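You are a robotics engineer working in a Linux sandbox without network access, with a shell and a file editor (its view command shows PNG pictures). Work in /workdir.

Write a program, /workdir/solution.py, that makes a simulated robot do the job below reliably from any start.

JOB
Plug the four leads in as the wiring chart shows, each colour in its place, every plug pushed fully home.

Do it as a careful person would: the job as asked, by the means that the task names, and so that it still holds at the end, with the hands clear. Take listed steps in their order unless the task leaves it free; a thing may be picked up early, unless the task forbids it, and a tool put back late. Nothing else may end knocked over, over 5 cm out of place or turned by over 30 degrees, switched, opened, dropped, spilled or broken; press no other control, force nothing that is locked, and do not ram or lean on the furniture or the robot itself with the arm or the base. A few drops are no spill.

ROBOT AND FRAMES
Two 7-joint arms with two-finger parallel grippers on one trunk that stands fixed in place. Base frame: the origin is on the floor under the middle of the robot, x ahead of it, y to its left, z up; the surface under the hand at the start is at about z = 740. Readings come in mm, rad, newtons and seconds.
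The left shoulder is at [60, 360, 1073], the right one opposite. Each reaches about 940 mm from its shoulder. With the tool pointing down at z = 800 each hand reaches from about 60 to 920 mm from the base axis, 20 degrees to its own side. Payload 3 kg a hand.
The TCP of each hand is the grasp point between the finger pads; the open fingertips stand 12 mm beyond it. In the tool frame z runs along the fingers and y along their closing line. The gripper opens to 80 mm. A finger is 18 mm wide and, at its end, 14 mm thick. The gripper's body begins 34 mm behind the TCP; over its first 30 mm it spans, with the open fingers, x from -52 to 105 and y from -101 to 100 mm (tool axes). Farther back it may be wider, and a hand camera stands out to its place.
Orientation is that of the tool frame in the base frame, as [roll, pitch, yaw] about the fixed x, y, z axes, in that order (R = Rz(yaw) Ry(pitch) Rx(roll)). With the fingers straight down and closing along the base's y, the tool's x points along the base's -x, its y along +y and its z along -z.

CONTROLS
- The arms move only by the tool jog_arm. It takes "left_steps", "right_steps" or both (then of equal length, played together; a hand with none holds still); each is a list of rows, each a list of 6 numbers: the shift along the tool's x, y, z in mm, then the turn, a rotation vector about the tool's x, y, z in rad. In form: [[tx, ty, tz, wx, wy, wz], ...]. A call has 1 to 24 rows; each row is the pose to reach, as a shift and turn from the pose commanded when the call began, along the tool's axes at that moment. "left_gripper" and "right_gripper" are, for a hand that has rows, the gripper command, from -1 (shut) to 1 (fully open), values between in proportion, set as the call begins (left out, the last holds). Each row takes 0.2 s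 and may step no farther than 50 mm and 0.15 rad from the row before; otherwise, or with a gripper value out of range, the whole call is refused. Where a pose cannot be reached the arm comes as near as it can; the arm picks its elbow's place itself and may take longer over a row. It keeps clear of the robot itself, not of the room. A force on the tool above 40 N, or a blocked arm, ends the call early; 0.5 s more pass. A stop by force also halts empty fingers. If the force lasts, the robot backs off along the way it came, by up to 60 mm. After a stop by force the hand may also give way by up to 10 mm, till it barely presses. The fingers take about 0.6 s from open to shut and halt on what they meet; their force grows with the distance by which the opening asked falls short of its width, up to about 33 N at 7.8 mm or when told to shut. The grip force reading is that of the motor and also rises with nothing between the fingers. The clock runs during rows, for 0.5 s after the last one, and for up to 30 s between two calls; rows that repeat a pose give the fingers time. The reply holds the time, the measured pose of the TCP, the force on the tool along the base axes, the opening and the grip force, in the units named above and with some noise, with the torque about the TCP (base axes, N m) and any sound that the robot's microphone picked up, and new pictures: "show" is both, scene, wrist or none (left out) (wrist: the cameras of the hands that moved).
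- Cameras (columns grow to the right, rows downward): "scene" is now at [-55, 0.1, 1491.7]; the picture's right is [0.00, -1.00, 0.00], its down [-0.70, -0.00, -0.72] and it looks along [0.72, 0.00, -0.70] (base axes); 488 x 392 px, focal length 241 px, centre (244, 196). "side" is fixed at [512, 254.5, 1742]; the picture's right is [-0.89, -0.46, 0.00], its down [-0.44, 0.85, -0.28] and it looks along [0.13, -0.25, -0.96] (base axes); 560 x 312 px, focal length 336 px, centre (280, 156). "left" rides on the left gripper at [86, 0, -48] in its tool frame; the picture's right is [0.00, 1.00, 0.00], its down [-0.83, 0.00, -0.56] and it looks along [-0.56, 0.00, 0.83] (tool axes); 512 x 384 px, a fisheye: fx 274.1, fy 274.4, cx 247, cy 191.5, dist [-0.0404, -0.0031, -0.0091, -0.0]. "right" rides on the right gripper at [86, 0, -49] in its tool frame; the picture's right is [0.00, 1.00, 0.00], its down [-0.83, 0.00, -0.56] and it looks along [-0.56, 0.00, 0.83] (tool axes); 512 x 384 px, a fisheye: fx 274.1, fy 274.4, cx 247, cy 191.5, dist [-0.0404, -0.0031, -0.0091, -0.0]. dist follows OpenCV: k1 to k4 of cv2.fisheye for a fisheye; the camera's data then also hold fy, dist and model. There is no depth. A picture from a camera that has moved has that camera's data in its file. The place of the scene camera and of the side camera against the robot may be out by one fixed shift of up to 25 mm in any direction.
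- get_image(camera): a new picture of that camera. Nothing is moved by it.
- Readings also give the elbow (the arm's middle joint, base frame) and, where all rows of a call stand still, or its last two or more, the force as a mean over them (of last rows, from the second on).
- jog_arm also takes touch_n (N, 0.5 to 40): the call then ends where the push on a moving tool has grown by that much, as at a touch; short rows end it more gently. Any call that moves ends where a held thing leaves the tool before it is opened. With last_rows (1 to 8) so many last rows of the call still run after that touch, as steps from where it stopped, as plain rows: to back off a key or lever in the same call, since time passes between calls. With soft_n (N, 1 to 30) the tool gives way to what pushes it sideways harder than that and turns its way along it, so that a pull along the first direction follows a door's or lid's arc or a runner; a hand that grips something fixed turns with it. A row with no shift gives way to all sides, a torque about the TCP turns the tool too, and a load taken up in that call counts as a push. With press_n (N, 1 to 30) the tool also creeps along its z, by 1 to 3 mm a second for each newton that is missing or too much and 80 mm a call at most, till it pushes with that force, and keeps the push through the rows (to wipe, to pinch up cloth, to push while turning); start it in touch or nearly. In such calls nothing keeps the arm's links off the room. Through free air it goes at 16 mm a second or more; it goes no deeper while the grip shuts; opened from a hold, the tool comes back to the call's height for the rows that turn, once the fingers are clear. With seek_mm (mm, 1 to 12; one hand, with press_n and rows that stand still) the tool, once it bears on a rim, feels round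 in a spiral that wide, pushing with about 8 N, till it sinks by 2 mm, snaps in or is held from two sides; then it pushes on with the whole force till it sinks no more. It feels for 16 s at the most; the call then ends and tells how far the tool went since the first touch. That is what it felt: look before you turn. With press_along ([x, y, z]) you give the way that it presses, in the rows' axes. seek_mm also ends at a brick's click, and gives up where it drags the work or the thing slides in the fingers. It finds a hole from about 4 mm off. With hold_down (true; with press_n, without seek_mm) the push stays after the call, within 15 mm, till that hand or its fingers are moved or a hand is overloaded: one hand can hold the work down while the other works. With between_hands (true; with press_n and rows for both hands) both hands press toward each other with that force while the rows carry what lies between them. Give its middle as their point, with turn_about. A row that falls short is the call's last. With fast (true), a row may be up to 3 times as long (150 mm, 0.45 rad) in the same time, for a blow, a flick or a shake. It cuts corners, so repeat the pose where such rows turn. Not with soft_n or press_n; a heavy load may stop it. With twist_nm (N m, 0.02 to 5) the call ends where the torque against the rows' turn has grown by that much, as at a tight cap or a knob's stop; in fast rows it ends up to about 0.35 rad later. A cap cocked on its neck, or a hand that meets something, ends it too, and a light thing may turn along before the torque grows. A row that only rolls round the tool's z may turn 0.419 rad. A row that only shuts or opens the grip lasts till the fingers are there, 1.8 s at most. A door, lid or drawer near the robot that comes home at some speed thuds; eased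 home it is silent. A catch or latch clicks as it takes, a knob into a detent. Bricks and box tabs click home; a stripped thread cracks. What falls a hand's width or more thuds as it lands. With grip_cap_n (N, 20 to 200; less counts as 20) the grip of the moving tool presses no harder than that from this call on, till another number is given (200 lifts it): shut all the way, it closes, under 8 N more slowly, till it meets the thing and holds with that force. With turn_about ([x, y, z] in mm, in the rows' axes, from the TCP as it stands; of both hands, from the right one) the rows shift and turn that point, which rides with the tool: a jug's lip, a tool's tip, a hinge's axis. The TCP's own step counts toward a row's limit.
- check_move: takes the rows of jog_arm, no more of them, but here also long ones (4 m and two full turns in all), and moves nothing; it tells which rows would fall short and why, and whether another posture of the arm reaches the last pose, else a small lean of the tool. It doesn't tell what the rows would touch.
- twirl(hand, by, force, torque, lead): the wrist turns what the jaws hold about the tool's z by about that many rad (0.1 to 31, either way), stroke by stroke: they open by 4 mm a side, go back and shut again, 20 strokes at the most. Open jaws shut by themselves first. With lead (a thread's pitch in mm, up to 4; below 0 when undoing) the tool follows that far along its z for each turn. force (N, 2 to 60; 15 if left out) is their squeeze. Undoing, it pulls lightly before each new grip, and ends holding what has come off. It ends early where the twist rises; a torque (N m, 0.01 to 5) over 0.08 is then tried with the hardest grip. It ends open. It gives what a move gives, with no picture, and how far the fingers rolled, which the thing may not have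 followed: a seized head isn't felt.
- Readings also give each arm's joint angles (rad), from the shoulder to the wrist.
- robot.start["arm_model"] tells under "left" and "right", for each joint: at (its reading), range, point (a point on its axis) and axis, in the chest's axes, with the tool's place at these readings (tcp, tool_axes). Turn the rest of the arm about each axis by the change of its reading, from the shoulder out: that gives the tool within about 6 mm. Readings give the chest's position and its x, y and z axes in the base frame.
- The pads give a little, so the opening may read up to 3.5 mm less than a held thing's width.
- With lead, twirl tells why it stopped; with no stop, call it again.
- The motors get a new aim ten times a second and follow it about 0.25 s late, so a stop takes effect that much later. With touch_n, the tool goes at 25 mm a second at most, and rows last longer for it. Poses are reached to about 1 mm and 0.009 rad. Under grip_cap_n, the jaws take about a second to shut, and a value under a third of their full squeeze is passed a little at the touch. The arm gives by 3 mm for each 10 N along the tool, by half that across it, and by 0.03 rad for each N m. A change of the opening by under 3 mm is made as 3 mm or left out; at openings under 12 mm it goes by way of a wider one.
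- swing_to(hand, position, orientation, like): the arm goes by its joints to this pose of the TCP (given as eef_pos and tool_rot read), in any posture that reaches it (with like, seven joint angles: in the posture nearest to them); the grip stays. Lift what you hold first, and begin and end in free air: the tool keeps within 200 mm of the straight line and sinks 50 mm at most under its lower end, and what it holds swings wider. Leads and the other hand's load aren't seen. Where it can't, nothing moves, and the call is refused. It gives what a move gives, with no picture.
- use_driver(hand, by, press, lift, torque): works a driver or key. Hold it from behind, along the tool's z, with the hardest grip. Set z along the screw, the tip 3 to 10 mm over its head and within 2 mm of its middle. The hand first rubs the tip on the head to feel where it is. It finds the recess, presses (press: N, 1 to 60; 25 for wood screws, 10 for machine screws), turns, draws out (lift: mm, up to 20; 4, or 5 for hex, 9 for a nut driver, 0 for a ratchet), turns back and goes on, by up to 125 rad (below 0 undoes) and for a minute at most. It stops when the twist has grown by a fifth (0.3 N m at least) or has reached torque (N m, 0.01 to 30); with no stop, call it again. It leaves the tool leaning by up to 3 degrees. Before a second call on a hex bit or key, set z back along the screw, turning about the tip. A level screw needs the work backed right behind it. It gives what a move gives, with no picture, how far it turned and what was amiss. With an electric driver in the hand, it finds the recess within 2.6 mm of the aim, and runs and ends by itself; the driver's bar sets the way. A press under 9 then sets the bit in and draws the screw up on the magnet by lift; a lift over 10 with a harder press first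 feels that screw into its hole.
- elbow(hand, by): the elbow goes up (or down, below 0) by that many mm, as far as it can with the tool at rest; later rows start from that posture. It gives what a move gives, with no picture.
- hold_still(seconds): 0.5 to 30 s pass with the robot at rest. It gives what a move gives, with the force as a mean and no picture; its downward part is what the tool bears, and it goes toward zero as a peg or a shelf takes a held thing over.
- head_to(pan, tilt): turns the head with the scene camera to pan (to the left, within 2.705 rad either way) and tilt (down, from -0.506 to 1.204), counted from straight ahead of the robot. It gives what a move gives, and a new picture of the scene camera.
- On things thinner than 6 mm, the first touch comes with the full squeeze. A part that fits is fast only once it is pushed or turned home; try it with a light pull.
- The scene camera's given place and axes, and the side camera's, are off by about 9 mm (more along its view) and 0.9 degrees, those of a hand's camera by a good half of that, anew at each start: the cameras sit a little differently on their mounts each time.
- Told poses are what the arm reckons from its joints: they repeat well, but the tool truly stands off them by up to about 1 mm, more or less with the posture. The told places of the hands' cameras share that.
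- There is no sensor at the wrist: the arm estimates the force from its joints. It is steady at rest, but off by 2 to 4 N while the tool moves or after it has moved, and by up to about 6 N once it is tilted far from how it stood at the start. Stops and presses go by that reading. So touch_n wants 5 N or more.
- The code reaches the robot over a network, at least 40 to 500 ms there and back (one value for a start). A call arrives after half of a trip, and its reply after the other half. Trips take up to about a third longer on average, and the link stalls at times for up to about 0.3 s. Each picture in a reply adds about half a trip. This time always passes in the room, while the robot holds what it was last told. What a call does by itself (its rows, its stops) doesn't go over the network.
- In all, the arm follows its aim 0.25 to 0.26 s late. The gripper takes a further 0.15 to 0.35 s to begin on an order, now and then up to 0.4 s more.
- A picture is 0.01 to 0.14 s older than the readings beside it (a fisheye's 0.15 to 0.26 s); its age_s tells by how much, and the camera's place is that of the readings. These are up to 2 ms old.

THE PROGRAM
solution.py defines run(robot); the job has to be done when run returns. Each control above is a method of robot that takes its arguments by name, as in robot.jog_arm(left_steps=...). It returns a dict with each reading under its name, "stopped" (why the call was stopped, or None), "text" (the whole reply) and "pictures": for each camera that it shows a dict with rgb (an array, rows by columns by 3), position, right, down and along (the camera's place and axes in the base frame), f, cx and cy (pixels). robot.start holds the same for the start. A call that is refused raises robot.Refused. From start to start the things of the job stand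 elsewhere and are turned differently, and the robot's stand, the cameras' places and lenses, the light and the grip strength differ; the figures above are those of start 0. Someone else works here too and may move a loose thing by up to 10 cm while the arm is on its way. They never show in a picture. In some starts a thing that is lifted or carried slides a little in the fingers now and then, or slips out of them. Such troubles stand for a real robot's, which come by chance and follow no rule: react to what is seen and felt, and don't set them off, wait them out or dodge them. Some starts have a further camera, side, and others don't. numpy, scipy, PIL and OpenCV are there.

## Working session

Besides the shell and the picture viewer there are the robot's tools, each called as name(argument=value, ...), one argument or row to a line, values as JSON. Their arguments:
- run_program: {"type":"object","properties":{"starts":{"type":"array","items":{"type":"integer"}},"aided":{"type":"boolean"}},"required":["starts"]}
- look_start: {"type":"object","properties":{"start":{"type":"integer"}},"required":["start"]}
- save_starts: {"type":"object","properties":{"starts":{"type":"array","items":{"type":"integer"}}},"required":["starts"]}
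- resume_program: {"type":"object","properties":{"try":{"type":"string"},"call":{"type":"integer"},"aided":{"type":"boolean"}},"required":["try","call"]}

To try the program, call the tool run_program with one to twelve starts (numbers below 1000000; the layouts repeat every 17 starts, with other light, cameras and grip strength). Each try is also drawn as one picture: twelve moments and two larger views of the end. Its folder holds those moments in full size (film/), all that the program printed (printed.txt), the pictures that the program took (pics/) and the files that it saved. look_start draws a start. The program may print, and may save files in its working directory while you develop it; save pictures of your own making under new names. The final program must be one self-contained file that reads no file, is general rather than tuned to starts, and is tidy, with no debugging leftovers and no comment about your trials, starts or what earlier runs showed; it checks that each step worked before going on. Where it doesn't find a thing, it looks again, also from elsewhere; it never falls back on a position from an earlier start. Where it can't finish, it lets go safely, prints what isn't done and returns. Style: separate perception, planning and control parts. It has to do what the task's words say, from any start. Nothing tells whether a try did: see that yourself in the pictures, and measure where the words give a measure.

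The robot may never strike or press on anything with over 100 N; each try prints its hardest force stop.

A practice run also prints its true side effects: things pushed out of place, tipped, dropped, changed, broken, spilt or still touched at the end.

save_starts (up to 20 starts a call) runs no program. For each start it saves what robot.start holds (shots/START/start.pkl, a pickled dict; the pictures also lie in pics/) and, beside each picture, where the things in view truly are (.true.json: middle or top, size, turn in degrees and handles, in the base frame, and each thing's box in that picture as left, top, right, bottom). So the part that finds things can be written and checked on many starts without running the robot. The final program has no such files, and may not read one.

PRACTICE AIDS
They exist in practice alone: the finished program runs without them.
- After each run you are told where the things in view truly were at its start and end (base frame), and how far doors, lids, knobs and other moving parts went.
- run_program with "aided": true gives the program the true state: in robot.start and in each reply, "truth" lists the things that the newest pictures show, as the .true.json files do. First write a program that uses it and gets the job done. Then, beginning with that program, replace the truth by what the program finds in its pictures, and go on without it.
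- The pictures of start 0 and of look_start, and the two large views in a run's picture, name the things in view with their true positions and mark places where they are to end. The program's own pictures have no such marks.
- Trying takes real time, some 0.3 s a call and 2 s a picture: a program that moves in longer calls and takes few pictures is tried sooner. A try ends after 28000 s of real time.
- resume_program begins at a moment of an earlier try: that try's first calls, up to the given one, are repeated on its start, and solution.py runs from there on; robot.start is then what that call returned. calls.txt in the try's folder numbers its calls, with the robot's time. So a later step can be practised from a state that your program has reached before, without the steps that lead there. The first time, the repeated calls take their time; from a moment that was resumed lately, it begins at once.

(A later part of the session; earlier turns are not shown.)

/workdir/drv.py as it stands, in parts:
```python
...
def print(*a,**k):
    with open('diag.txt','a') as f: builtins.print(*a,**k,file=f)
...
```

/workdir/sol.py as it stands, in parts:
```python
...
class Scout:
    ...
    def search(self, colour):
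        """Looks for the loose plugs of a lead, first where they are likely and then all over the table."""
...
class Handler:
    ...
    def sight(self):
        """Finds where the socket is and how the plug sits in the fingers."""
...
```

```bash
cd /workdir && cat > dg.py <<'EOF'
import sys,re
for r in sys.argv[1:]:
    print('==',r)
    for l in open(f'runs/{r}/diag.txt'):
        l=l.rstrip()
        if l.startswith('   end') and re.search(r'792.0\] [012]$',l): continue
        if l.startswith('   push') and 'calls 2 True' in l: continue
        if l.startswith('   enter calls 3 True'): continue
        m=re.match(r'   sight.*theta (\S+) true tilt (\d+) centre err \[(.*?)\] socket err \[(.*?)\]',l)
        if m and abs(abs(float(m[1])-45)-int(m[2]))<3 and max(abs(float(x)) for x in (m[3]+' '+m[4]).split())<2.6: continue
        m=re.match(r'   aim.*along (\S+) across (\S+) up (\S+) yaw (\S+) tilt (\d+)(.*)',l)
        if m and max(abs(float(m[i])) for i in (1,2,3))<3.1 and abs(float(m[4]))<8:
            if m[6]: print('       ',m[6])
            continue
        print(l.replace('daring 0.0 ','').replace("'",'').replace('array','')[:170])
EOF
python3 dg.py 021_start13 021_start2 | cut -c1-150
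```

```text
== 021_start13
[c36 d12] wiring ok True True
[c36 d12] BLUE lean 0.79 skew 0.25 (STROBE 2, IN) left cost 4.1 yaw -0.15 t 71.2
   sight [c65 d18] theta 45.8 true tilt 1 centre err [2.6 0.3 2. ] socket err [1.6 0.1] w 13.4
[c77 d20] BLUE lean -0.30 skew 0.00 (move, False, ([-213.,   18.])) right cost 0.1 yaw 0.71 t 153.3
[c83 d21] Setback: the BLUE plug lies otherwise than was thought
[c83 d21] BLUE lean 0.52 skew 0.00 (STROBE 1, LINK) left cost 2.3 yaw -0.15 t 168.8
[c89 d22] Setback: the BLUE plug lies otherwise than was thought
[c89 d22] BLUE lean -0.30 skew 0.00 (move, False, ([-213.,   18.])) right cost 0.1 yaw 0.71 t 185.4
[c94 d23] Setback: the BLUE plug lies otherwise than was thought
[c94 d23] BLUE lean 0.52 skew 0.00 (STROBE 1, LINK) left cost 2.2 yaw -0.15 t 199.2
[c99 d24] Setback: the BLUE plug lies otherwise than was thought
[c99 d24] BLUE lean -0.30 skew 0.00 (move, False, ([-213.,   18.])) left cost 0.2 yaw 0.71 t 213.1
[c104 d25] Setback: the BLUE plug lies otherwise than was thought
[c104 d25] BLUE lean 0.52 skew 0.00 (STROBE 1, LINK) right cost 1.5 yaw 0.15 t 223.3
[c109 d26] Setback: the BLUE plug lies otherwise than was thought
[c109 d26] BLUE lean -0.30 skew 0.00 (move, False, ([-213.,   18.])) left cost 0.2 yaw 0.71 t 236.5
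[c114 d27] Setback: the BLUE plug lies otherwise than was thought
[c114 d27] BLUE lean 0.52 skew 0.00 (STROBE 1, LINK) right cost 1.4 yaw 0.15 t 250.2
[c119 d28] Setback: the BLUE plug lies otherwise than was thought
[c119 d28] BLUE lean -0.30 skew 0.00 (move, True, ([-213.,   18.])) right cost 0.1 yaw 0.71 t 263.5
[c121 d29] Setback: the BLUE plug lies otherwise than was thought
[c121 d29] BLUE lean -0.30 skew 0.00 (move, True, ([-213.,   18.])) right cost 0.1 yaw 0.71 t 267.4
STOP the BLUE plug has been moved
heights [2.8]
DONE 1 t 274.2 calls 126 pics 32
== 021_start2
[c44 d13] wiring ok True True
[c44 d13] GREEN lean 0.79 skew 0.00 (STROBE 2, LINK) right cost 3.1 yaw -0.15 t 87.4
[c85 d21] GREEN lean 0.52 skew 0.00 (STROBE 3, IN) right cost 1.9 yaw 0.15 t 160.8
         rel [-121.  -33.] dir -146
   sight [c108 d26] theta 56.5 true tilt 7 centre err [ 2.8  0.8 -1. ] socket err [ 0.7 -0.2] w 13.3
[c115 d27] BLUE lean 0.79 skew 0.25 (STROBE 2, IN) left cost 4.3 yaw -0.45 t 207.6
[c201 d45] YELLOW lean 0.79 skew 0.00 (PEDAL, OUT) left cost 1.5 yaw -0.60 t 367.4
[c207 d46] Setback: the YELLOW plug lies otherwise than was thought
[c253 d60] YELLOW lean 0.79 skew 0.00 (PEDAL, OUT) left cost 1.5 yaw -0.60 t 465.3
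[c259 d61] Setback: the YELLOW plug lies otherwise than was thought
[c304 d75] YELLOW lean 0.79 skew 0.25 (PEDAL, OUT) left cost 1.9 yaw -0.60 t 559.1
[c310 d76] Setback: the YELLOW plug lies otherwise than was thought
[c356 d90] YELLOW lean 0.79 skew 0.25 (PEDAL, OUT) left cost 1.9 yaw -0.60 t 658.3
[c362 d91] Setback: the YELLOW plug lies otherwise than was thought
[c407 d105] YELLOW lean 0.79 skew -0.25 (PEDAL, OUT) left cost 1.4 yaw -0.60 t 754.9
[c413 d106] Setback: the YELLOW plug lies otherwise than was thought
[c458 d120] YELLOW lean 0.79 skew -0.25 (PEDAL, OUT) left cost 1.5 yaw -0.60 t 853.6
[c464 d121] Setback: the YELLOW plug lies otherwise than was thought
[c509 d135] YELLOW lean 0.65 skew 0.00 (PEDAL, OUT) left cost 1.9 yaw -0.60 t 951.6
[c515 d136] Setback: the YELLOW plug lies otherwise than was thought
[c560 d150] YELLOW lean 0.65 skew 0.00 (PEDAL, OUT) left cost 1.7 yaw 0.30 t 1048.6
[c617 d163] YELLOW lean -0.30 skew 0.00 (move, False, ([-233.,   82.])) left cost 0.1 yaw -0.34 t 1146.6
         rel [-38.  91.] dir 171
[c639 d166] YELLOW lean 0.79 skew 0.00 (CONTROL, PEDAL) left cost 1.4 yaw -0.15 t 1182.7
         rel [-169.   66.] dir -168
   sight [c660 d171] theta 42.4 true tilt 3 centre err [ 2.9 -0.2  0.4] socket err [ 2.6 -0.1] w 12.9
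[c667 d172] RED lean 0.79 skew 0.00 (CONTROL, OUT) right cost 3.7 yaw 0.15 t 1224.4
[c710 d180] RED lean -0.30 skew 0.00 (move, False, ([-229.,  -83.])) left cost 0.2 yaw 0.75 t 1301.0
         rel [-71. -39.] dir 163
[c774 d196] RED lean 0.79 skew 0.00 (STROBE 1, IN) left cost 0.8 yaw 0.15 t 1421.0
         rel [-167.  -56.] dir 162
STOP no plug can be taken
heights [1.0, 0.9, 1.8, 1.4, 1.7, 1.1, 2.1]
DONE 7 t 1563.2 calls 855 pics 217
```

```bash
cd /workdir && wc -l parts/*.py && cat parts/p1_base.py
```

```text
  215 parts/p1_base.py
   93 parts/p2_see.py
  191 parts/p2b_sockets.py
  115 parts/p2c_leads.py
  113 parts/p2d_hold.py
   73 parts/p2e_chart.py
  239 parts/p3_arm.py
  320 parts/p4_plan.py
  132 parts/p5_rig.py
  138 parts/p6_scout.py
  288 parts/p7_job.py
 1917 total
"""Plug four jack leads into a chain of strobes, as the wiring chart shows.

The hand cameras find the boxes, their sockets and the chart, and are calibrated on the
sockets. A plug is gripped off the table with the hand leaning by 45 degrees, so that half a
roll of the wrist stands it upright in full view of the hand camera. It is sighted onto its
socket and pushed home. Lengths are in mm, in the base frame unless said otherwise.

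Parts: geometry and the model of the work, perception, planning, control.
"""
import itertools
from collections import Counter
from contextlib import suppress
from dataclasses import dataclass, field, replace
from functools import cache, cached_property

import cv2
import numpy as np
from scipy.interpolate import CubicSpline
from scipy.ndimage import gaussian_filter1d
from scipy.optimize import least_squares
from scipy.spatial.transform import Rotation

# ======================================================================================
# Geometry and the model of the work
# ======================================================================================

HANDS = ("left", "right")
SIDE = {"left": 1, "right": -1}
UP = np.array([0.0, 0.0, 1.0])
TABLE_Z = 740.0
DECK_Z = TABLE_Z + 44.0             # the tops of the boxes, where the sockets are
SOCKET_PITCH = 80.0                 # between the two sockets of one box

# A plug, along its axis from the middle of its coloured barrel.
BARREL_RADIUS, BARREL_HALF, PIN_RADIUS = 7.0, 15.0, 3.0
BOOT_END, GRIP_PLACE, PIN_END = -27.0, -4.0, 49.0
SEATED_Z = DECK_Z + 19.0            # the middle of the barrel of a plug that is fully home

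LEAN = np.pi / 4                    # of the hand from the vertical, gripping and plugging in
CAMERA_PLACE = np.array([86.0, 0.0, -48.0])     # in the tool frame
CAMERA_SLANT = np.radians(34.0)                 # of its view from the tool's z


def unit(vector):
    vector = np.asarray(vector, float)
    return vector / np.linalg.norm(vector, axis=-1, keepdims=True)


def level(yaw):
    """The horizontal direction with this yaw."""
    return np.array([np.cos(yaw), np.sin(yaw), 0.0])


def yaw_of(vector):
    return float(np.arctan2(vector[1], vector[0]))


def wrap(angle):
    return (angle + np.pi) % (2 * np.pi) - np.pi


def at_height(point, z):
    return np.array([point[0], point[1], z], float)


def flat_distance(a, b):
    return np.linalg.norm(np.asarray(a)[..., :2] - np.asarray(b)[..., :2], axis=-1)


def rotation(vector):
    return Rotation.from_rotvec(vector).as_matrix()


def rotation_vector(matrix):
    return Rotation.from_matrix(matrix).as_rotvec()


def tool_axes(yaw, lean, camera_ahead=False):
    """Fingers down, leaning toward yaw, with the camera on that side or on the other."""
    z = level(yaw) * np.sin(lean) - UP * np.cos(lean)
    x = (level(yaw) * np.cos(lean) + UP * np.sin(lean)) * (1 if camera_ahead else -1)
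    return np.column_stack([x, np.cross(z, x), z])


@dataclass
class Pose:
    """A pose of the TCP."""
    position: np.ndarray
    axes: np.ndarray

    def shifted(self, shift):
        return Pose(self.position + shift, self.axes)

    def to_base(self, point):
        return self.position + np.asarray(point) @ self.axes.T

    def to_tool(self, point):
        return (np.asarray(point) - self.position) @ self.axes

    def toward(self, other, share):
        turn = rotation_vector(self.axes.T @ other.axes)
        return Pose(self.position + share * (other.position - self.position),
                    self.axes @ rotation(share * turn))

    def steps_to(self, other, shift, turn):
        """How many steps of at most this shift and turn lead to the other pose."""
        angle = np.linalg.norm(rotation_vector(self.axes.T @ other.axes))
        way = np.linalg.norm(other.position - self.position)
        return max(1, int(np.ceil(max(way / shift, angle / turn))))


@dataclass
class Block:
    """An upright box that the robot must keep clear of."""
    middle: np.ndarray
    half: tuple
    yaw: float = 0.0

    def distance(self, points):
        local = np.abs((points - self.middle) @ rotation(UP * self.yaw)) - self.half
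        return np.linalg.norm(np.maximum(local, 0), axis=-1) + np.minimum(local.max(-1), 0)


@dataclass
class Plug:
    """The middle of a plug's barrel and the direction of its pin."""
    middle: np.ndarray
    axis: np.ndarray

    def point(self, along):
        return self.middle + along * self.axis

    def in_tool(self, pose):
        return Plug(pose.to_tool(self.middle), self.axis @ pose.axes)

    def in_base(self, pose):
        return Plug(pose.to_base(self.middle), pose.axes @ self.axis)


@dataclass
class Kind:
    """A kind of box: its sockets from left to right, and its parts as (front, back, half
    width, top), measured from the middle of its row of sockets."""
    labels: tuple
    parts: tuple


KINDS = {
    "PEDAL": Kind(("OUT",), ((-30, 120, 38, DECK_Z), (35, 120, 38, DECK_Z + 14))),
    "CONTROL": Kind(("PEDAL", "OUT"), ((-30, 115, 75, DECK_Z), (42, 90, 60, DECK_Z + 14))),
    "STROBE": Kind(("IN", "LINK"), ((-30, 115, 75, DECK_Z), (55, 115, 75, DECK_Z + 74))),
}


@dataclass
class Device:
    """A box; origin is the middle of its row of sockets, yaw points to its back."""
    kind: str
    origin: np.ndarray
    yaw: float

    def point(self, back, left, up=0.0):
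        return self.origin + back * level(self.yaw) + left * level(self.yaw + np.pi / 2) + up * UP

    def socket(self, label):
        labels = KINDS[self.kind].labels
        return self.point(0.0, SOCKET_PITCH * ((len(labels) - 1) / 2 - labels.index(label)))

    def blocks(self):
        return [Block(at_height(self.point((front + back) / 2, 0), (TABLE_Z + top) / 2),
                      ((back - front) / 2, half, (top - TABLE_Z) / 2), self.yaw)
                for front, back, half, top in KINDS[self.kind].parts]


@dataclass
class Bench:
    """What is known of the work. A socket goes by (name of its box, its label)."""
    devices: dict = field(default_factory=dict)     # name -> Device
    wiring: dict = field(default_factory=dict)      # colour -> its two sockets
    plugged: set = field(default_factory=set)       # the sockets that hold a plug
    proud: dict = field(default_factory=dict)       # socket -> how far its plug may be from home
    loose: dict = field(default_factory=dict)       # colour -> the Plugs lying about
    cords: dict = field(default_factory=dict)       # colour -> points of its lead on the table

    def place(self, socket):
        return self.devices[socket[0]].socket(socket[1])

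    def middle(self):
        """The middle of the row of sockets."""
        origins = np.array([device.origin for device in self.devices.values()])
        return np.array([np.median(origins[:, 0]), (origins[:, 1].min() + origins[:, 1].max()) / 2, DECK_Z])

    def colour_of(self, socket):
        return next(colour for colour, ends in self.wiring.items() if socket in ends)

    def open_ends(self, colour):
        return [socket for socket in self.wiring[colour] if socket not in self.plugged]

    def unfinished(self):
        return [colour for colour in self.wiring if self.open_ends(colour)]

    def seated(self, socket):
        return Plug(at_height(self.place(socket), SEATED_Z), -UP)

    def anchors(self, colour):
        """The plugs of this lead that are in their sockets."""
        return [self.seated(socket) for socket in self.wiring[colour] if socket in self.plugged]

    def blocks(self, without=None):
        """The boxes, the plugs in them (but for one socket) and the chart behind them."""
        blocks = [block for device in self.devices.values() for block in device.blocks()]
        blocks += [Block(self.seated(socket).middle, (radius, radius, top)) for socket in self.plugged - {without}
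                   for radius, top in ((BARREL_RADIUS, BARREL_HALF), (3.5, -BOOT_END))]
        return blocks + [Block(np.array([self.middle()[0] + 270.0, 0.0, TABLE_Z]), (100.0, 900.0, 320.0))]
```

```bash
cd /workdir && cat parts/p7_job.py
```

```text
class Handler:
    """Carries out one plan: takes the plug up and plugs it in, or lays it elsewhere."""
    PUSH = 25.0                     # N

    def __init__(self, rig, scout, planner, plan):
        self.rig, self.scout, self.planner, self.bench = rig, scout, planner, planner.bench
        self.plan, self.hand, self.colour = plan, plan.hand, plan.colour
        self.hold = plan.grip.hold()
        self.snaps = rig.snaps

    def run(self):
        key = self.colour, self.plan.grip, self.hand
        self.planner.failures[key] += 1
        pose = self.aim()
        self.planner.failures[key] += 1
        try:
            self.pick(pose)
            self.carry()
            if self.plan.socket:
                self.plug_in()
            else:
                self.set_down(self.plan.poses["rest"])
                self.planner.laid.append((self.colour, self.plan.poses["rest"].position))
        except Setback:
            self.put_back()
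            raise
        self.planner.failures.clear()

    def holds_plug(self):
        return 2 * BARREL_RADIUS - 3.0 < self.rig.width(self.hand) < 2 * BARREL_RADIUS + 1.5

    def socket_shift(self):
        """How far the socket has been found to lie from where it was planned."""
        planned = self.plan.grip.hold().in_base(self.plan.poses["seat"]).middle
        return at_height(self.bench.place(self.plan.socket) - planned, 0.0)

    def aim(self):
        """Brings the open hand over the plug, and gives the pose at which to grip it."""
        rig, hand, known, grip = self.rig, self.hand, self.plan.plug, self.plan.grip
        self.scout.begin(self.plan.route)
        rig.grip(hand, 60.0)
        view = rig.look(hand)
        note_devices(self.bench, view, known.middle, 0.0)
        self.scout.note(view)
        if self.plan.socket and np.linalg.norm(self.socket_shift()) > 15.0:
            raise Setback(f"{self.plan.socket[0]} has been moved")
        near = [plug for plug in self.bench.loose[self.colour] if plug is not known
                and flat_distance(plug.middle, known.middle) < 10.0 and plug.axis @ known.axis > 0.985]
        if not near or self.planner.hand_room([grip.pose(near[0])], None, grip.opening) < -2.0:
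            raise Setback(f"the {self.colour} plug lies otherwise than was thought")
        rig.grip(hand, grip.opening)
        rig.jog(hand, grip.pose(near[0]).shifted(40.0 * UP))
        plug = placed_in_height(near[0], view, rig.look(hand), self.colour)
        if plug is None:
            self.bench.loose[self.colour] = []
            raise Setback(f"the {self.colour} plug has been moved")
        return grip.pose(plug)

    def pick(self, pose):
        rig, hand = self.rig, self.hand
        self.touch_down(pose)
        rig.grip(hand, 0.0)
        self.bench.loose[self.colour] = []
        if not self.holds_plug():
            raise Setback(f"the fingers missed the {self.colour} plug")
        if self.plan.socket and not self.bench.anchors(self.colour):
            gauge_camera(rig.look(hand), self.colour, self.hold)
        rig.jog(hand, self.plan.poses["lifted"])

    def touch_down(self, pose):
        """Lowers the hand to this pose, or until the fingers touch the table."""
        self.rig.jog(self.hand, pose.shifted(20.0 * UP))
        self.rig.line(self.hand, pose.shifted(-5.0 * UP), step=2.5, touch_n=6.0)

    def carry(self):
        for name, pose in self.plan.poses.items():
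            if name in ("raised", "carried", "landed", "sight", "over"):
                self.bench.cords[self.colour] = at_height(pose.position, LYING_Z)[None]
                self.rig.follow(self.plan.route, pose)
                if name == "carried":
                    self.rig.wait(1.5)          # for the hanging end to swing less
                if not self.holds_plug():
                    raise Setback(f"the {self.colour} plug has slipped from the fingers")

    def set_down(self, pose):
        self.touch_down(pose)
        self.rig.grip(self.hand, OPENING)
        self.rig.jog(self.hand, pose.shifted(50.0 * UP))
        self.bench.cords[self.colour] = at_height(pose.position, LYING_Z)[None]

    def put_back(self):
        """After a setback: lays what is still held where it came from, and withdraws."""
        if 2.0 < self.rig.width(self.hand) < OPENING - 5.0:
            with suppress(Setback):
                self.rig.follow(self.plan.route.reversed(), self.plan.poses["above"])
                self.set_down(self.plan.poses["grip"])
                return
        self.let_go()

    def let_go(self):
        self.rig.grip(self.hand, OPENING)
        here = self.rig.pose(self.hand)
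        self.rig.line(self.hand, here.shifted(-70.0 * here.axes[:, 2]))

    def look_at_socket(self, pose, views):
        """Adds a picture from this pose, which goes with the socket. Tells if it shows the box."""
        self.rig.jog(self.hand, pose.shifted(self.socket_shift()))
        if not self.holds_plug():
            raise Setback(f"the {self.colour} plug has slipped from the fingers")
        views.append(self.rig.look(self.hand))
        seen = note_devices(self.bench, views[-1], self.bench.place(self.plan.socket), 0.3)
        return any(name == self.plan.socket[0] for name, _ in seen)

    def sight(self):
        """Finds where the socket is and how the plug sits in the fingers."""
        first, last, views = self.plan.poses["sight"], self.plan.poses["low"], []
        if not any(self.look_at_socket(first.shifted(np.array(shift)), views)
                   for shift in ((0, 0, 0), (-20, 35, 15), (-20, -35, 15), (-40, 0, 50))):
            raise Unseen(self.plan.socket[0])
        for share in (0.4, 0.8):
            self.look_at_socket(first.toward(last, share), views)
        hold = held_plug(views[-3:], self.colour, self.plan.grip.hold())
        if hold is None:
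            raise Setback(f"the {self.colour} plug does not sit well in the fingers")
        self.hold = hold

    def depth(self):
        """How far the tip of the held plug is below the top of the boxes."""
        return DECK_Z - self.hold.in_base(self.rig.pose(self.hand)).point(PIN_END)[2]

    def enter(self, miss):
        """Brings the tip of the pin into the socket, aiming so far beyond it. Tells if it is in."""
        rig, hand, socket = self.rig, self.hand, self.plan.socket
        yaws = self.planner.plugging_yaws(socket, yaw_of(self.plan.poses["seat"].axes[:, 2]), self.hold)
        if not yaws:
            raise Setback(f"the hand has no room at {' '.join(socket)}")
        over = standing_pose(self.hold, self.bench.place(socket) + miss * level(yaws[0]), yaws[0])
        rig.jog(hand, over.shifted(8.0 * UP))
        rig.line(hand, over.shifted(-12.0 * UP), step=2.0, touch_n=10.0)
        if self.depth() < 6.0 and not rig.press(hand, np.zeros((1, 6)), 12.0, self.hold.axis, seek_mm=7.0)["stopped"]:
            return False
        return self.depth() > 6.0

    def rock(self, angle, count, force):
        """Pushes the plug in its socket while tilting it to and fro."""
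        rows = np.outer(angle * np.sin(np.linspace(0.0, 2 * np.pi, count + 1)[1:]), np.eye(6)[4])
        pivot = self.hold.point(PIN_END - self.depth() / 2)
        self.rig.press(self.hand, rows, force, self.hold.axis, turn_about=pivot.tolist())

    def push(self):
        seat = self.rig.pose(self.hand).shifted((self.depth() - PIN_DEPTH - 9.0) * UP)
        self.rig.line(self.hand, seat, step=2.0, touch_n=self.PUSH + 3.0)

    def push_home(self):
        """Pushes, and frees the plug if it binds. Tells whether it was heard to snap in."""
        self.push()
        for angle in (0.0, 0.08, 0.0, 0.12):
            if self.snapped() or self.depth() > PIN_DEPTH + 3.0:
                break
            if angle:
                self.rock(angle, 24, self.PUSH)
            else:
                self.rig.press(self.hand, np.zeros((1, 6)), self.PUSH, self.hold.axis, seek_mm=3.0)
        if self.snapped():
            self.rock(0.02, 10, self.PUSH - 4.0)
        return self.snapped()

    def snapped(self):
        return self.rig.snaps > self.snaps

    def lift_out(self):
        """Draws the plug out of its socket. Tells whether it came without a pull."""
        free = self.rig.pose(self.hand).shifted((self.depth() + 12.0) * UP)
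        self.rig.line(self.hand, self.rig.pose(self.hand))
        return not self.rig.line(self.hand, free, step=3.0, touch_n=6.0)["stopped"]

    def plug_in(self):
        socket = self.plan.socket
        for miss in (0.0, -4.0, 4.0):
            self.sight()
            if self.enter(miss) and self.push_home() or not self.lift_out():
                break
        else:
            raise Setback(f"the {self.colour} plug does not go into {' '.join(socket)}")
        if not self.snapped():
            self.push()
            self.bench.proud[socket] = max(PIN_DEPTH - self.depth(), 0.0)
        self.bench.plugged.add(socket)
        self.bench.cords[self.colour] = np.zeros((0, 3))
        self.leave()

    def leave(self):
        """Lets go of the plug in its socket, and looks whether it stands there and is home."""
        self.let_go()
        height = standing_height(self.rig.look(self.hand), self.colour, self.bench.place(self.plan.socket))
        if height is None or height > PROUD:
            self.scout.inspect(self.colour)

    def reseat(self):
        """Takes a new grip on the plug that stands in the socket, and pushes it again."""
        self.scout.begin(self.plan.route)
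        self.rig.grip(self.hand, OPENING)
        try:
            self.rig.jog(self.hand, self.plan.poses["grip"], step=8.0)
            self.rig.grip(self.hand, 0.0)
            if self.holds_plug():
                self.push()
                self.rock(0.04, 16, self.PUSH)
        finally:
            self.leave()


class Job:
    """Goes on with the best step that is open, until all plugs are in and have been looked over."""
    MOST_STEPS = 45

    def __init__(self, robot):
        self.rig = Rig(robot)
        self.bench = Bench()
        self.scout = Scout(self.rig, self.bench)
        self.planner = Planner(self.bench, self.rig.models)
        self.steps = 0

    def handler(self, plan):
        return Handler(self.rig, self.scout, self.planner, plan)

    def choose(self):
        for daring, colour in itertools.product((0.0, 0.5, 1.0), self.planner.order()):
            if not self.bench.loose[colour] and not daring:
                self.scout.search(colour)
            plan = self.planner.next_step(colour, daring)
            if plan is not None:
                return plan
        return None

    def step(self):
        if self.bench.proud:
            socket = next(iter(self.bench.proud))
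            plan = self.planner.reseating(socket)
            del self.bench.proud[socket]
            if plan is not None:
                self.handler(plan).reseat()
        elif (plan := self.choose()) is not None:
            self.handler(plan).run()
        else:
            self.steps += 10
            self.planner.failures.clear()
            for colour in self.bench.unfinished():
                self.bench.loose[colour] = []
            raise Setback("no plug can be taken")

    def work(self):
        while (self.bench.unfinished() or self.bench.proud) and self.steps < self.MOST_STEPS:
            self.steps += 1
            try:
                self.step()
            except Setback as setback:
                print(f"Setback: {setback}")
                if isinstance(setback, Unseen):
                    self.scout.locate(setback.name)

    def faults(self):
        bench = self.bench
        return ([f"no {colour} plug is in {' '.join(end)}" for colour in bench.wiring for end in bench.open_ends(colour)]
                + [f"the plug in {' '.join(socket)} is not fully home" for socket in bench.proud])

    def run(self):
        try:
            self.scout.survey()
            for _ in range(3):
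                self.work()
                for colour in self.bench.wiring:
                    self.scout.inspect(colour)
                if not self.faults():
                    break
            faults = self.faults()
        except Setback as setback:
            faults = [f"no lead is plugged in, for {setback}"]
        for hand in HANDS:
            with suppress(Setback):
                self.scout.park(hand)
        print("Not done: " + "; ".join(faults) if faults else "All leads are plugged in as the chart shows.")


def run(robot):
    Job(robot).run()
```

```bash
cd /workdir && cat parts/p6_scout.py parts/p2c_leads.py
```

```text
class Scout:
    """Takes the hand cameras around and keeps the bench up to date with what they see."""
    UNSURVEYED = [Block(np.array([950.0, 0.0, TABLE_Z]), (250.0, 600.0, 120.0)),
                  Block(np.array([1080.0, 0.0, TABLE_Z]), (170.0, 600.0, 290.0))]
    # Views of the left hand, mirrored for the right: x, y, distance, yaw, slant, camera ahead.
    SURVEY = ((620, 300, 380, 0.0, 0.2, False), (740, 290, 320, 0.3, 0.5, False), (700, 200, 300, 0.0, 0.0, True),
              (720, 80, 300, -0.8, 0.7, False), (620, 50, 380, 0.0, 0.2, False))
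    # Views of the chart: distance, how far to the left of its middle, slant.
    READING = ((460, 0, 1.0), (310, 90, 1.0), (310, -90, 1.0), (300, 140, 0.8), (300, -140, 0.8),
               (330, 0, 0.9), (270, 100, 1.1), (270, -100, 1.1))

    def __init__(self, rig, bench):
        self.rig, self.bench = rig, bench
        self.parked = set()

    def blocks(self):
        return self.bench.blocks() if self.bench.wiring else self.UNSURVEYED

    def route_to(self, hand, pose):
        """The arm's best posture for this pose, as a route; or None."""
        if hand_room([pose], self.blocks(), 80.0) < 10.0:
            return None
        return min(self.rig.models[hand].routes([pose], self.blocks()), default=None,
                   key=lambda route: route.cost + 0.5 * np.linalg.norm(route.postures[0] - self.rig.posture(hand)))

    def park(self, hand):
        if hand not in self.parked:
            self.rig.travel(self.route_to(hand, parked_pose(hand)), self.blocks())
            self.parked.add(hand)

    def begin(self, route):
        """Brings a hand to the beginning of its route, with the other one out of the way."""
        self.park(HANDS[route.hand == "left"])
        self.parked.discard(route.hand)
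        self.rig.travel(route, self.blocks())

    def view_from(self, pose, hands=HANDS):
        """A picture from this pose by whichever hand gets there best, or None."""
        routes = [route for hand in hands if (route := self.route_to(hand, pose))]
        for route in sorted(routes, key=lambda route: route.cost + 3.0 * (route.hand in self.parked)):
            with suppress(Setback):
                self.begin(route)
                self.rig.grip(route.hand, 80.0)
                return self.rig.look(route.hand)
        return None

    def survey(self):
        """Finds the boxes and the leads, and reads the chart."""
        bench, wiring = self.bench, None
        for shift in ((0.0, 0.0), (50.0, 60.0), (-40.0, -40.0)):
            views = self.find_devices(*shift)
            wiring = wiring or bench.devices and self.read_chart()
            if wiring and all(name in bench.devices for ends in wiring.values() for name, _ in ends):
                bench.wiring = wiring
                for view in sorted(views, key=lambda view: -view.axes[2, 2]):
                    self.note(view)
                return
        raise Setback("not all boxes were found" if wiring else "the chart could not be read")

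    def find_devices(self, ahead, aside):
        """Looks over the table, calibrates the cameras and notes the boxes. Gives the views."""
        views, marks = [], []
        for hand, (x, y, distance, yaw, slant, camera_ahead) in itertools.product(HANDS[::-1], self.SURVEY):
            target = np.array([x + ahead, SIDE[hand] * (y + aside), DECK_Z])
            view = self.view_from(viewing_pose(target, distance, SIDE[hand] * yaw, slant, camera_ahead), [hand])
            if view is not None:
                if view.camera.cast is None:
                    view.camera.cast = table_cast(view, target - 60.0 * level(0.0))
                views.append(view)
                marks += find_marks(view, np.array([770.0 + ahead, target[1], 0.0]), 640.0, BOX_YAWS)
        groups = group_marks(marks)
        if groups:
            calibrate(groups)
        self.bench.devices = {device_name(views, device): device for device in assemble_devices(groups)}
        return views

    def read_chart(self):
        """The two sockets of each colour, as the chart behind the boxes has them; or None."""
        middle, fields = at_height(self.bench.middle() + 230.0 * level(0.0), TABLE_Z + 155.0), {}
        for distance, left, slant in self.READING:
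            view = self.view_from(viewing_pose(middle - left * CHART_RIGHT, distance, 0.0, slant))
            bars = chart_bars(view, middle) if view is not None else {}
            if len(bars) == len(COLOURS):
                middle = np.mean(list(bars.values()), 0) + 25.0 * CHART_UP
                fields |= chart_fields(view, bars)
            if len(set(fields.values())) == 2 * len(COLOURS):
                return {colour: (fields[colour, -1], fields[colour, 1]) for colour in COLOURS}
        return None

    def note(self, view):
        note_leads(self.bench, view, self.bench.unfinished())

    def search(self, colour):
        """Looks for the loose plugs of a lead, first where they are likely and then all over the table."""
        bench = self.bench
        targets = [anchor.middle - 110.0 * level(0.0) for anchor in bench.anchors(colour)]
        targets += [np.median(bench.cords[colour], 0)] if len(bench.cords[colour]) else []
        looks = list(itertools.product(targets, (0.0, 0.7, -0.7)))
        looks += [(bench.middle() + [-back, left, 0.0], 0.0) for back in (150.0, 330.0) for left in (390, 130, -130, -390)]
        for target, yaw in looks:
            view = self.view_from(viewing_pose(at_height(target, TABLE_Z), 300.0, yaw, 0.35))
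            if view is not None:
                note_devices(bench, view, target, 0.0)
                self.note(view)
                if bench.loose[colour]:
                    return

    def locate(self, name):
        """Looks for a box around the place where it was last seen."""
        for yaw, slant in ((0.0, 0.4), (0.6, 0.6), (-0.6, 0.6)):
            origin = self.bench.devices[name].origin
            view = self.view_from(viewing_pose(origin, 300.0, yaw, slant))
            if view is not None and any(socket[0] == name for socket in note_devices(self.bench, view, origin, 1.0)):
                return

    def inspect(self, colour):
        """Looks whether the plugs of a lead still stand in their sockets, and are home."""
        bench = self.bench
        heights = {socket: [] for socket in bench.wiring[colour] if socket in bench.plugged}
        for yaw in (0.0, 0.5, -0.5):
            doubtful = [socket for socket, seen in heights.items() if min(seen, default=np.inf) > PROUD]
            if not doubtful:
                break
            middle = np.mean([bench.seated(socket).middle for socket in doubtful], 0)
            view = self.view_from(viewing_pose(middle, 240.0, yaw, 0.95))
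            if view is not None:
                note_devices(bench, view, middle, 0.0)
                for socket in doubtful:
                    height = standing_height(view, colour, bench.place(socket))
                    heights[socket] += [height] if height is not None else []
        for socket, seen in heights.items():
            if not seen:
                bench.plugged.discard(socket)
                bench.proud.pop(socket, None)
            elif min(seen) > PROUD:
                bench.proud[socket] = np.median(seen)


# ---- Leads

# The colours as (log red/green, log blue/green), less those of the table top.
COLOURS = {"YELLOW": (0.22, -1.05), "RED": (1.15, -0.15), "BLUE": (-0.38, 0.55), "GREEN": (-0.8, -0.7)}
LYING_Z = TABLE_Z + BARREL_RADIUS


def chroma(view):
    logs = np.log(blurred(view.rgb.astype(np.float32), 0.8) + 14.0)
    return logs[..., ::2] - logs[..., 1:2]


def table_cast(view, middle):
    """The hue of the table top around this point, as this camera sees it."""
    grid = level_grid(at_height(middle, TABLE_Z), 0.0, 300.0, 300.0, 4.0)
    return np.median(view.sample(chroma(view), grid)[view.sample(view.clear, grid) > 0.5], 0)


def tint(view, colour):
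    """How much of the colour each pixel has: about 1 on a thing of that colour."""
    hue, wanted = chroma(view) - view.camera.cast, np.array(COLOURS[colour], np.float32)
    along, across = hue @ wanted, hue @ np.array([-wanted[1], wanted[0]])
    return np.clip((along - np.abs(across)) / (wanted @ wanted), 0.0, 1.0)


def table_mask(view, blocks):
    """1 where the picture shows what lies on the table, 0 on the hand and the blocks."""
    mask = view.clear.copy()
    shares = np.array(list(itertools.product((-1, -0.5, 0, 0.5, 1), repeat=3)))
    for block in blocks:
        points = block.middle + (shares * (np.array(block.half) + 3.0)) @ rotation(UP * block.yaw).T
        points = points[(unit(points - view.position) @ view.axes[:, 2] > 0.0) & (points[:, 2] > TABLE_Z - 5)]
        if len(points):
            cv2.fillConvexPoly(mask, cv2.convexHull(view.project(points).astype(np.int32)), 0)
    return mask


def lying_plug(view, shade, place):
    """The plug whose barrel lies near this place, and how sure it is which end is its pin."""
    step = 0.5
    for _ in range(3):
        grid = level_grid(place, 0.0, 64.0, 64.0, step)
        patch = blurred(view.sample(shade, grid), 0.7 / step)
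        patch = cv2.morphologyEx(patch, cv2.MORPH_CLOSE, disc(11))      # over the shine
        solid = (patch > 0.5 * np.median(patch[56:73, 56:73])).astype(np.uint8)
        solid = cv2.morphologyEx(solid, cv2.MORPH_OPEN, disc(19))
        parts = cv2.connectedComponents(solid)[1]
        if not parts[64, 64]:
            return None, 0.0
        points = grid[parts == parts[64, 64]]
        place = points.mean(0)
    spread, axes = np.linalg.eigh(np.cov(points[:, :2].T))
    width, length = np.sqrt(12 * spread)
    if not (9.0 < width < 22.0 and 20.0 < length < 42.0):
        return None, 0.0
    plugs = [Plug(place, sign * np.r_[axes[:, 1], 0.0]) for sign in (1, -1)]
    votes = [pin_evidence(view, shade, plug) for plug in plugs]
    return plugs[int(np.argmax(votes))], abs(votes[0] - votes[1])


def pin_evidence(view, shade, plug):
    """Large if the cord leaves the plug behind its black boot and the pin stands out ahead."""
    def strip(image, start, end, half):
        middle = plug.point((start + end) / 2)
        return view.sample(image, level_grid(middle, yaw_of(plug.axis), end - start, 2 * half, 1.0))
    cord = strip(shade, -46.0, -32.0, 9.0).max(1).mean() / strip(shade, -10.0, 10.0, 3.0).mean()
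    boot = strip(view.grey, -25.0, -19.0, 4.0).min(1).mean()
    return min(cord, 0.7) - 0.5 * boot


def note_leads(bench, view, colours):
    """Puts what the picture shows of these leads in the place of what was known of that part
    of the table."""
    step, reach = 2.0, 500.0
    mask = table_mask(view, bench.blocks())
    inner = cv2.erode(view.clear, disc(17), borderValue=0) * mask
    grid = level_grid(at_height(view.position, LYING_Z), 0.0, 800.0, 800.0, step)

    def shown(points, image):
        seen = view.sample(image, points) > 0.5
        return seen & (np.linalg.norm(points - view.position, axis=-1) < reach)

    def whole(plug):
        return shown(np.array([[plug.point(-20.0), plug.point(17.0)]]), inner).all()

    for colour in colours:
        shade = tint(view, colour)
        top = view.sample(shade * mask, grid) * shown(grid, mask)
        thick = blurred(top, 5.0 / step)
        peaks = (thick > 0.47) & (thick == cv2.dilate(thick, np.ones((11, 11), np.uint8)))
        fits = [lying_plug(view, shade, place) for place in grid[peaks][np.argsort(-thick[peaks])]]
        fresh = [plug for plug, sureness in fits if sureness > 0.15 and whole(plug)]
        plugs = []
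        for plug in fresh + [plug for plug in bench.loose.get(colour, []) if not whole(plug)]:
            if all(flat_distance(plug.middle, other.middle) > 12.0 for other in plugs):
                plugs.append(plug)
        bench.loose[colour] = plugs[:2]
        points = grid[(top > 0.2) & (top > blurred(top, 6.0 / step) + 0.1)]
        old = bench.cords.get(colour, points[:0])
        bench.cords[colour] = np.vstack([points, old[~shown(old[None], mask)[0]] if len(old) else old])


def placed_in_height(plug, first, second, colour):
    """The plug, found in the first view as if it lay flat, where the second shows it to be; or None.
    Its cord may hold it off the table."""
    again, _ = lying_plug(second, tint(second, colour), plug.middle)
    if again is None:
        return None
    slopes = [(seen.middle - view.position) / (LYING_Z - view.position[2]) for seen, view in ((plug, first), (again, second))]
    parting = slopes[0] - slopes[1]
    rise = max((again.middle - plug.middle) @ parting / (parting @ parting + 0.02), 0.0)
    middle = again.middle + rise * slopes[1]
    return Plug(middle, plug.axis) if flat_distance(middle, plug.middle + rise * slopes[0]) < 6.0 else None
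```

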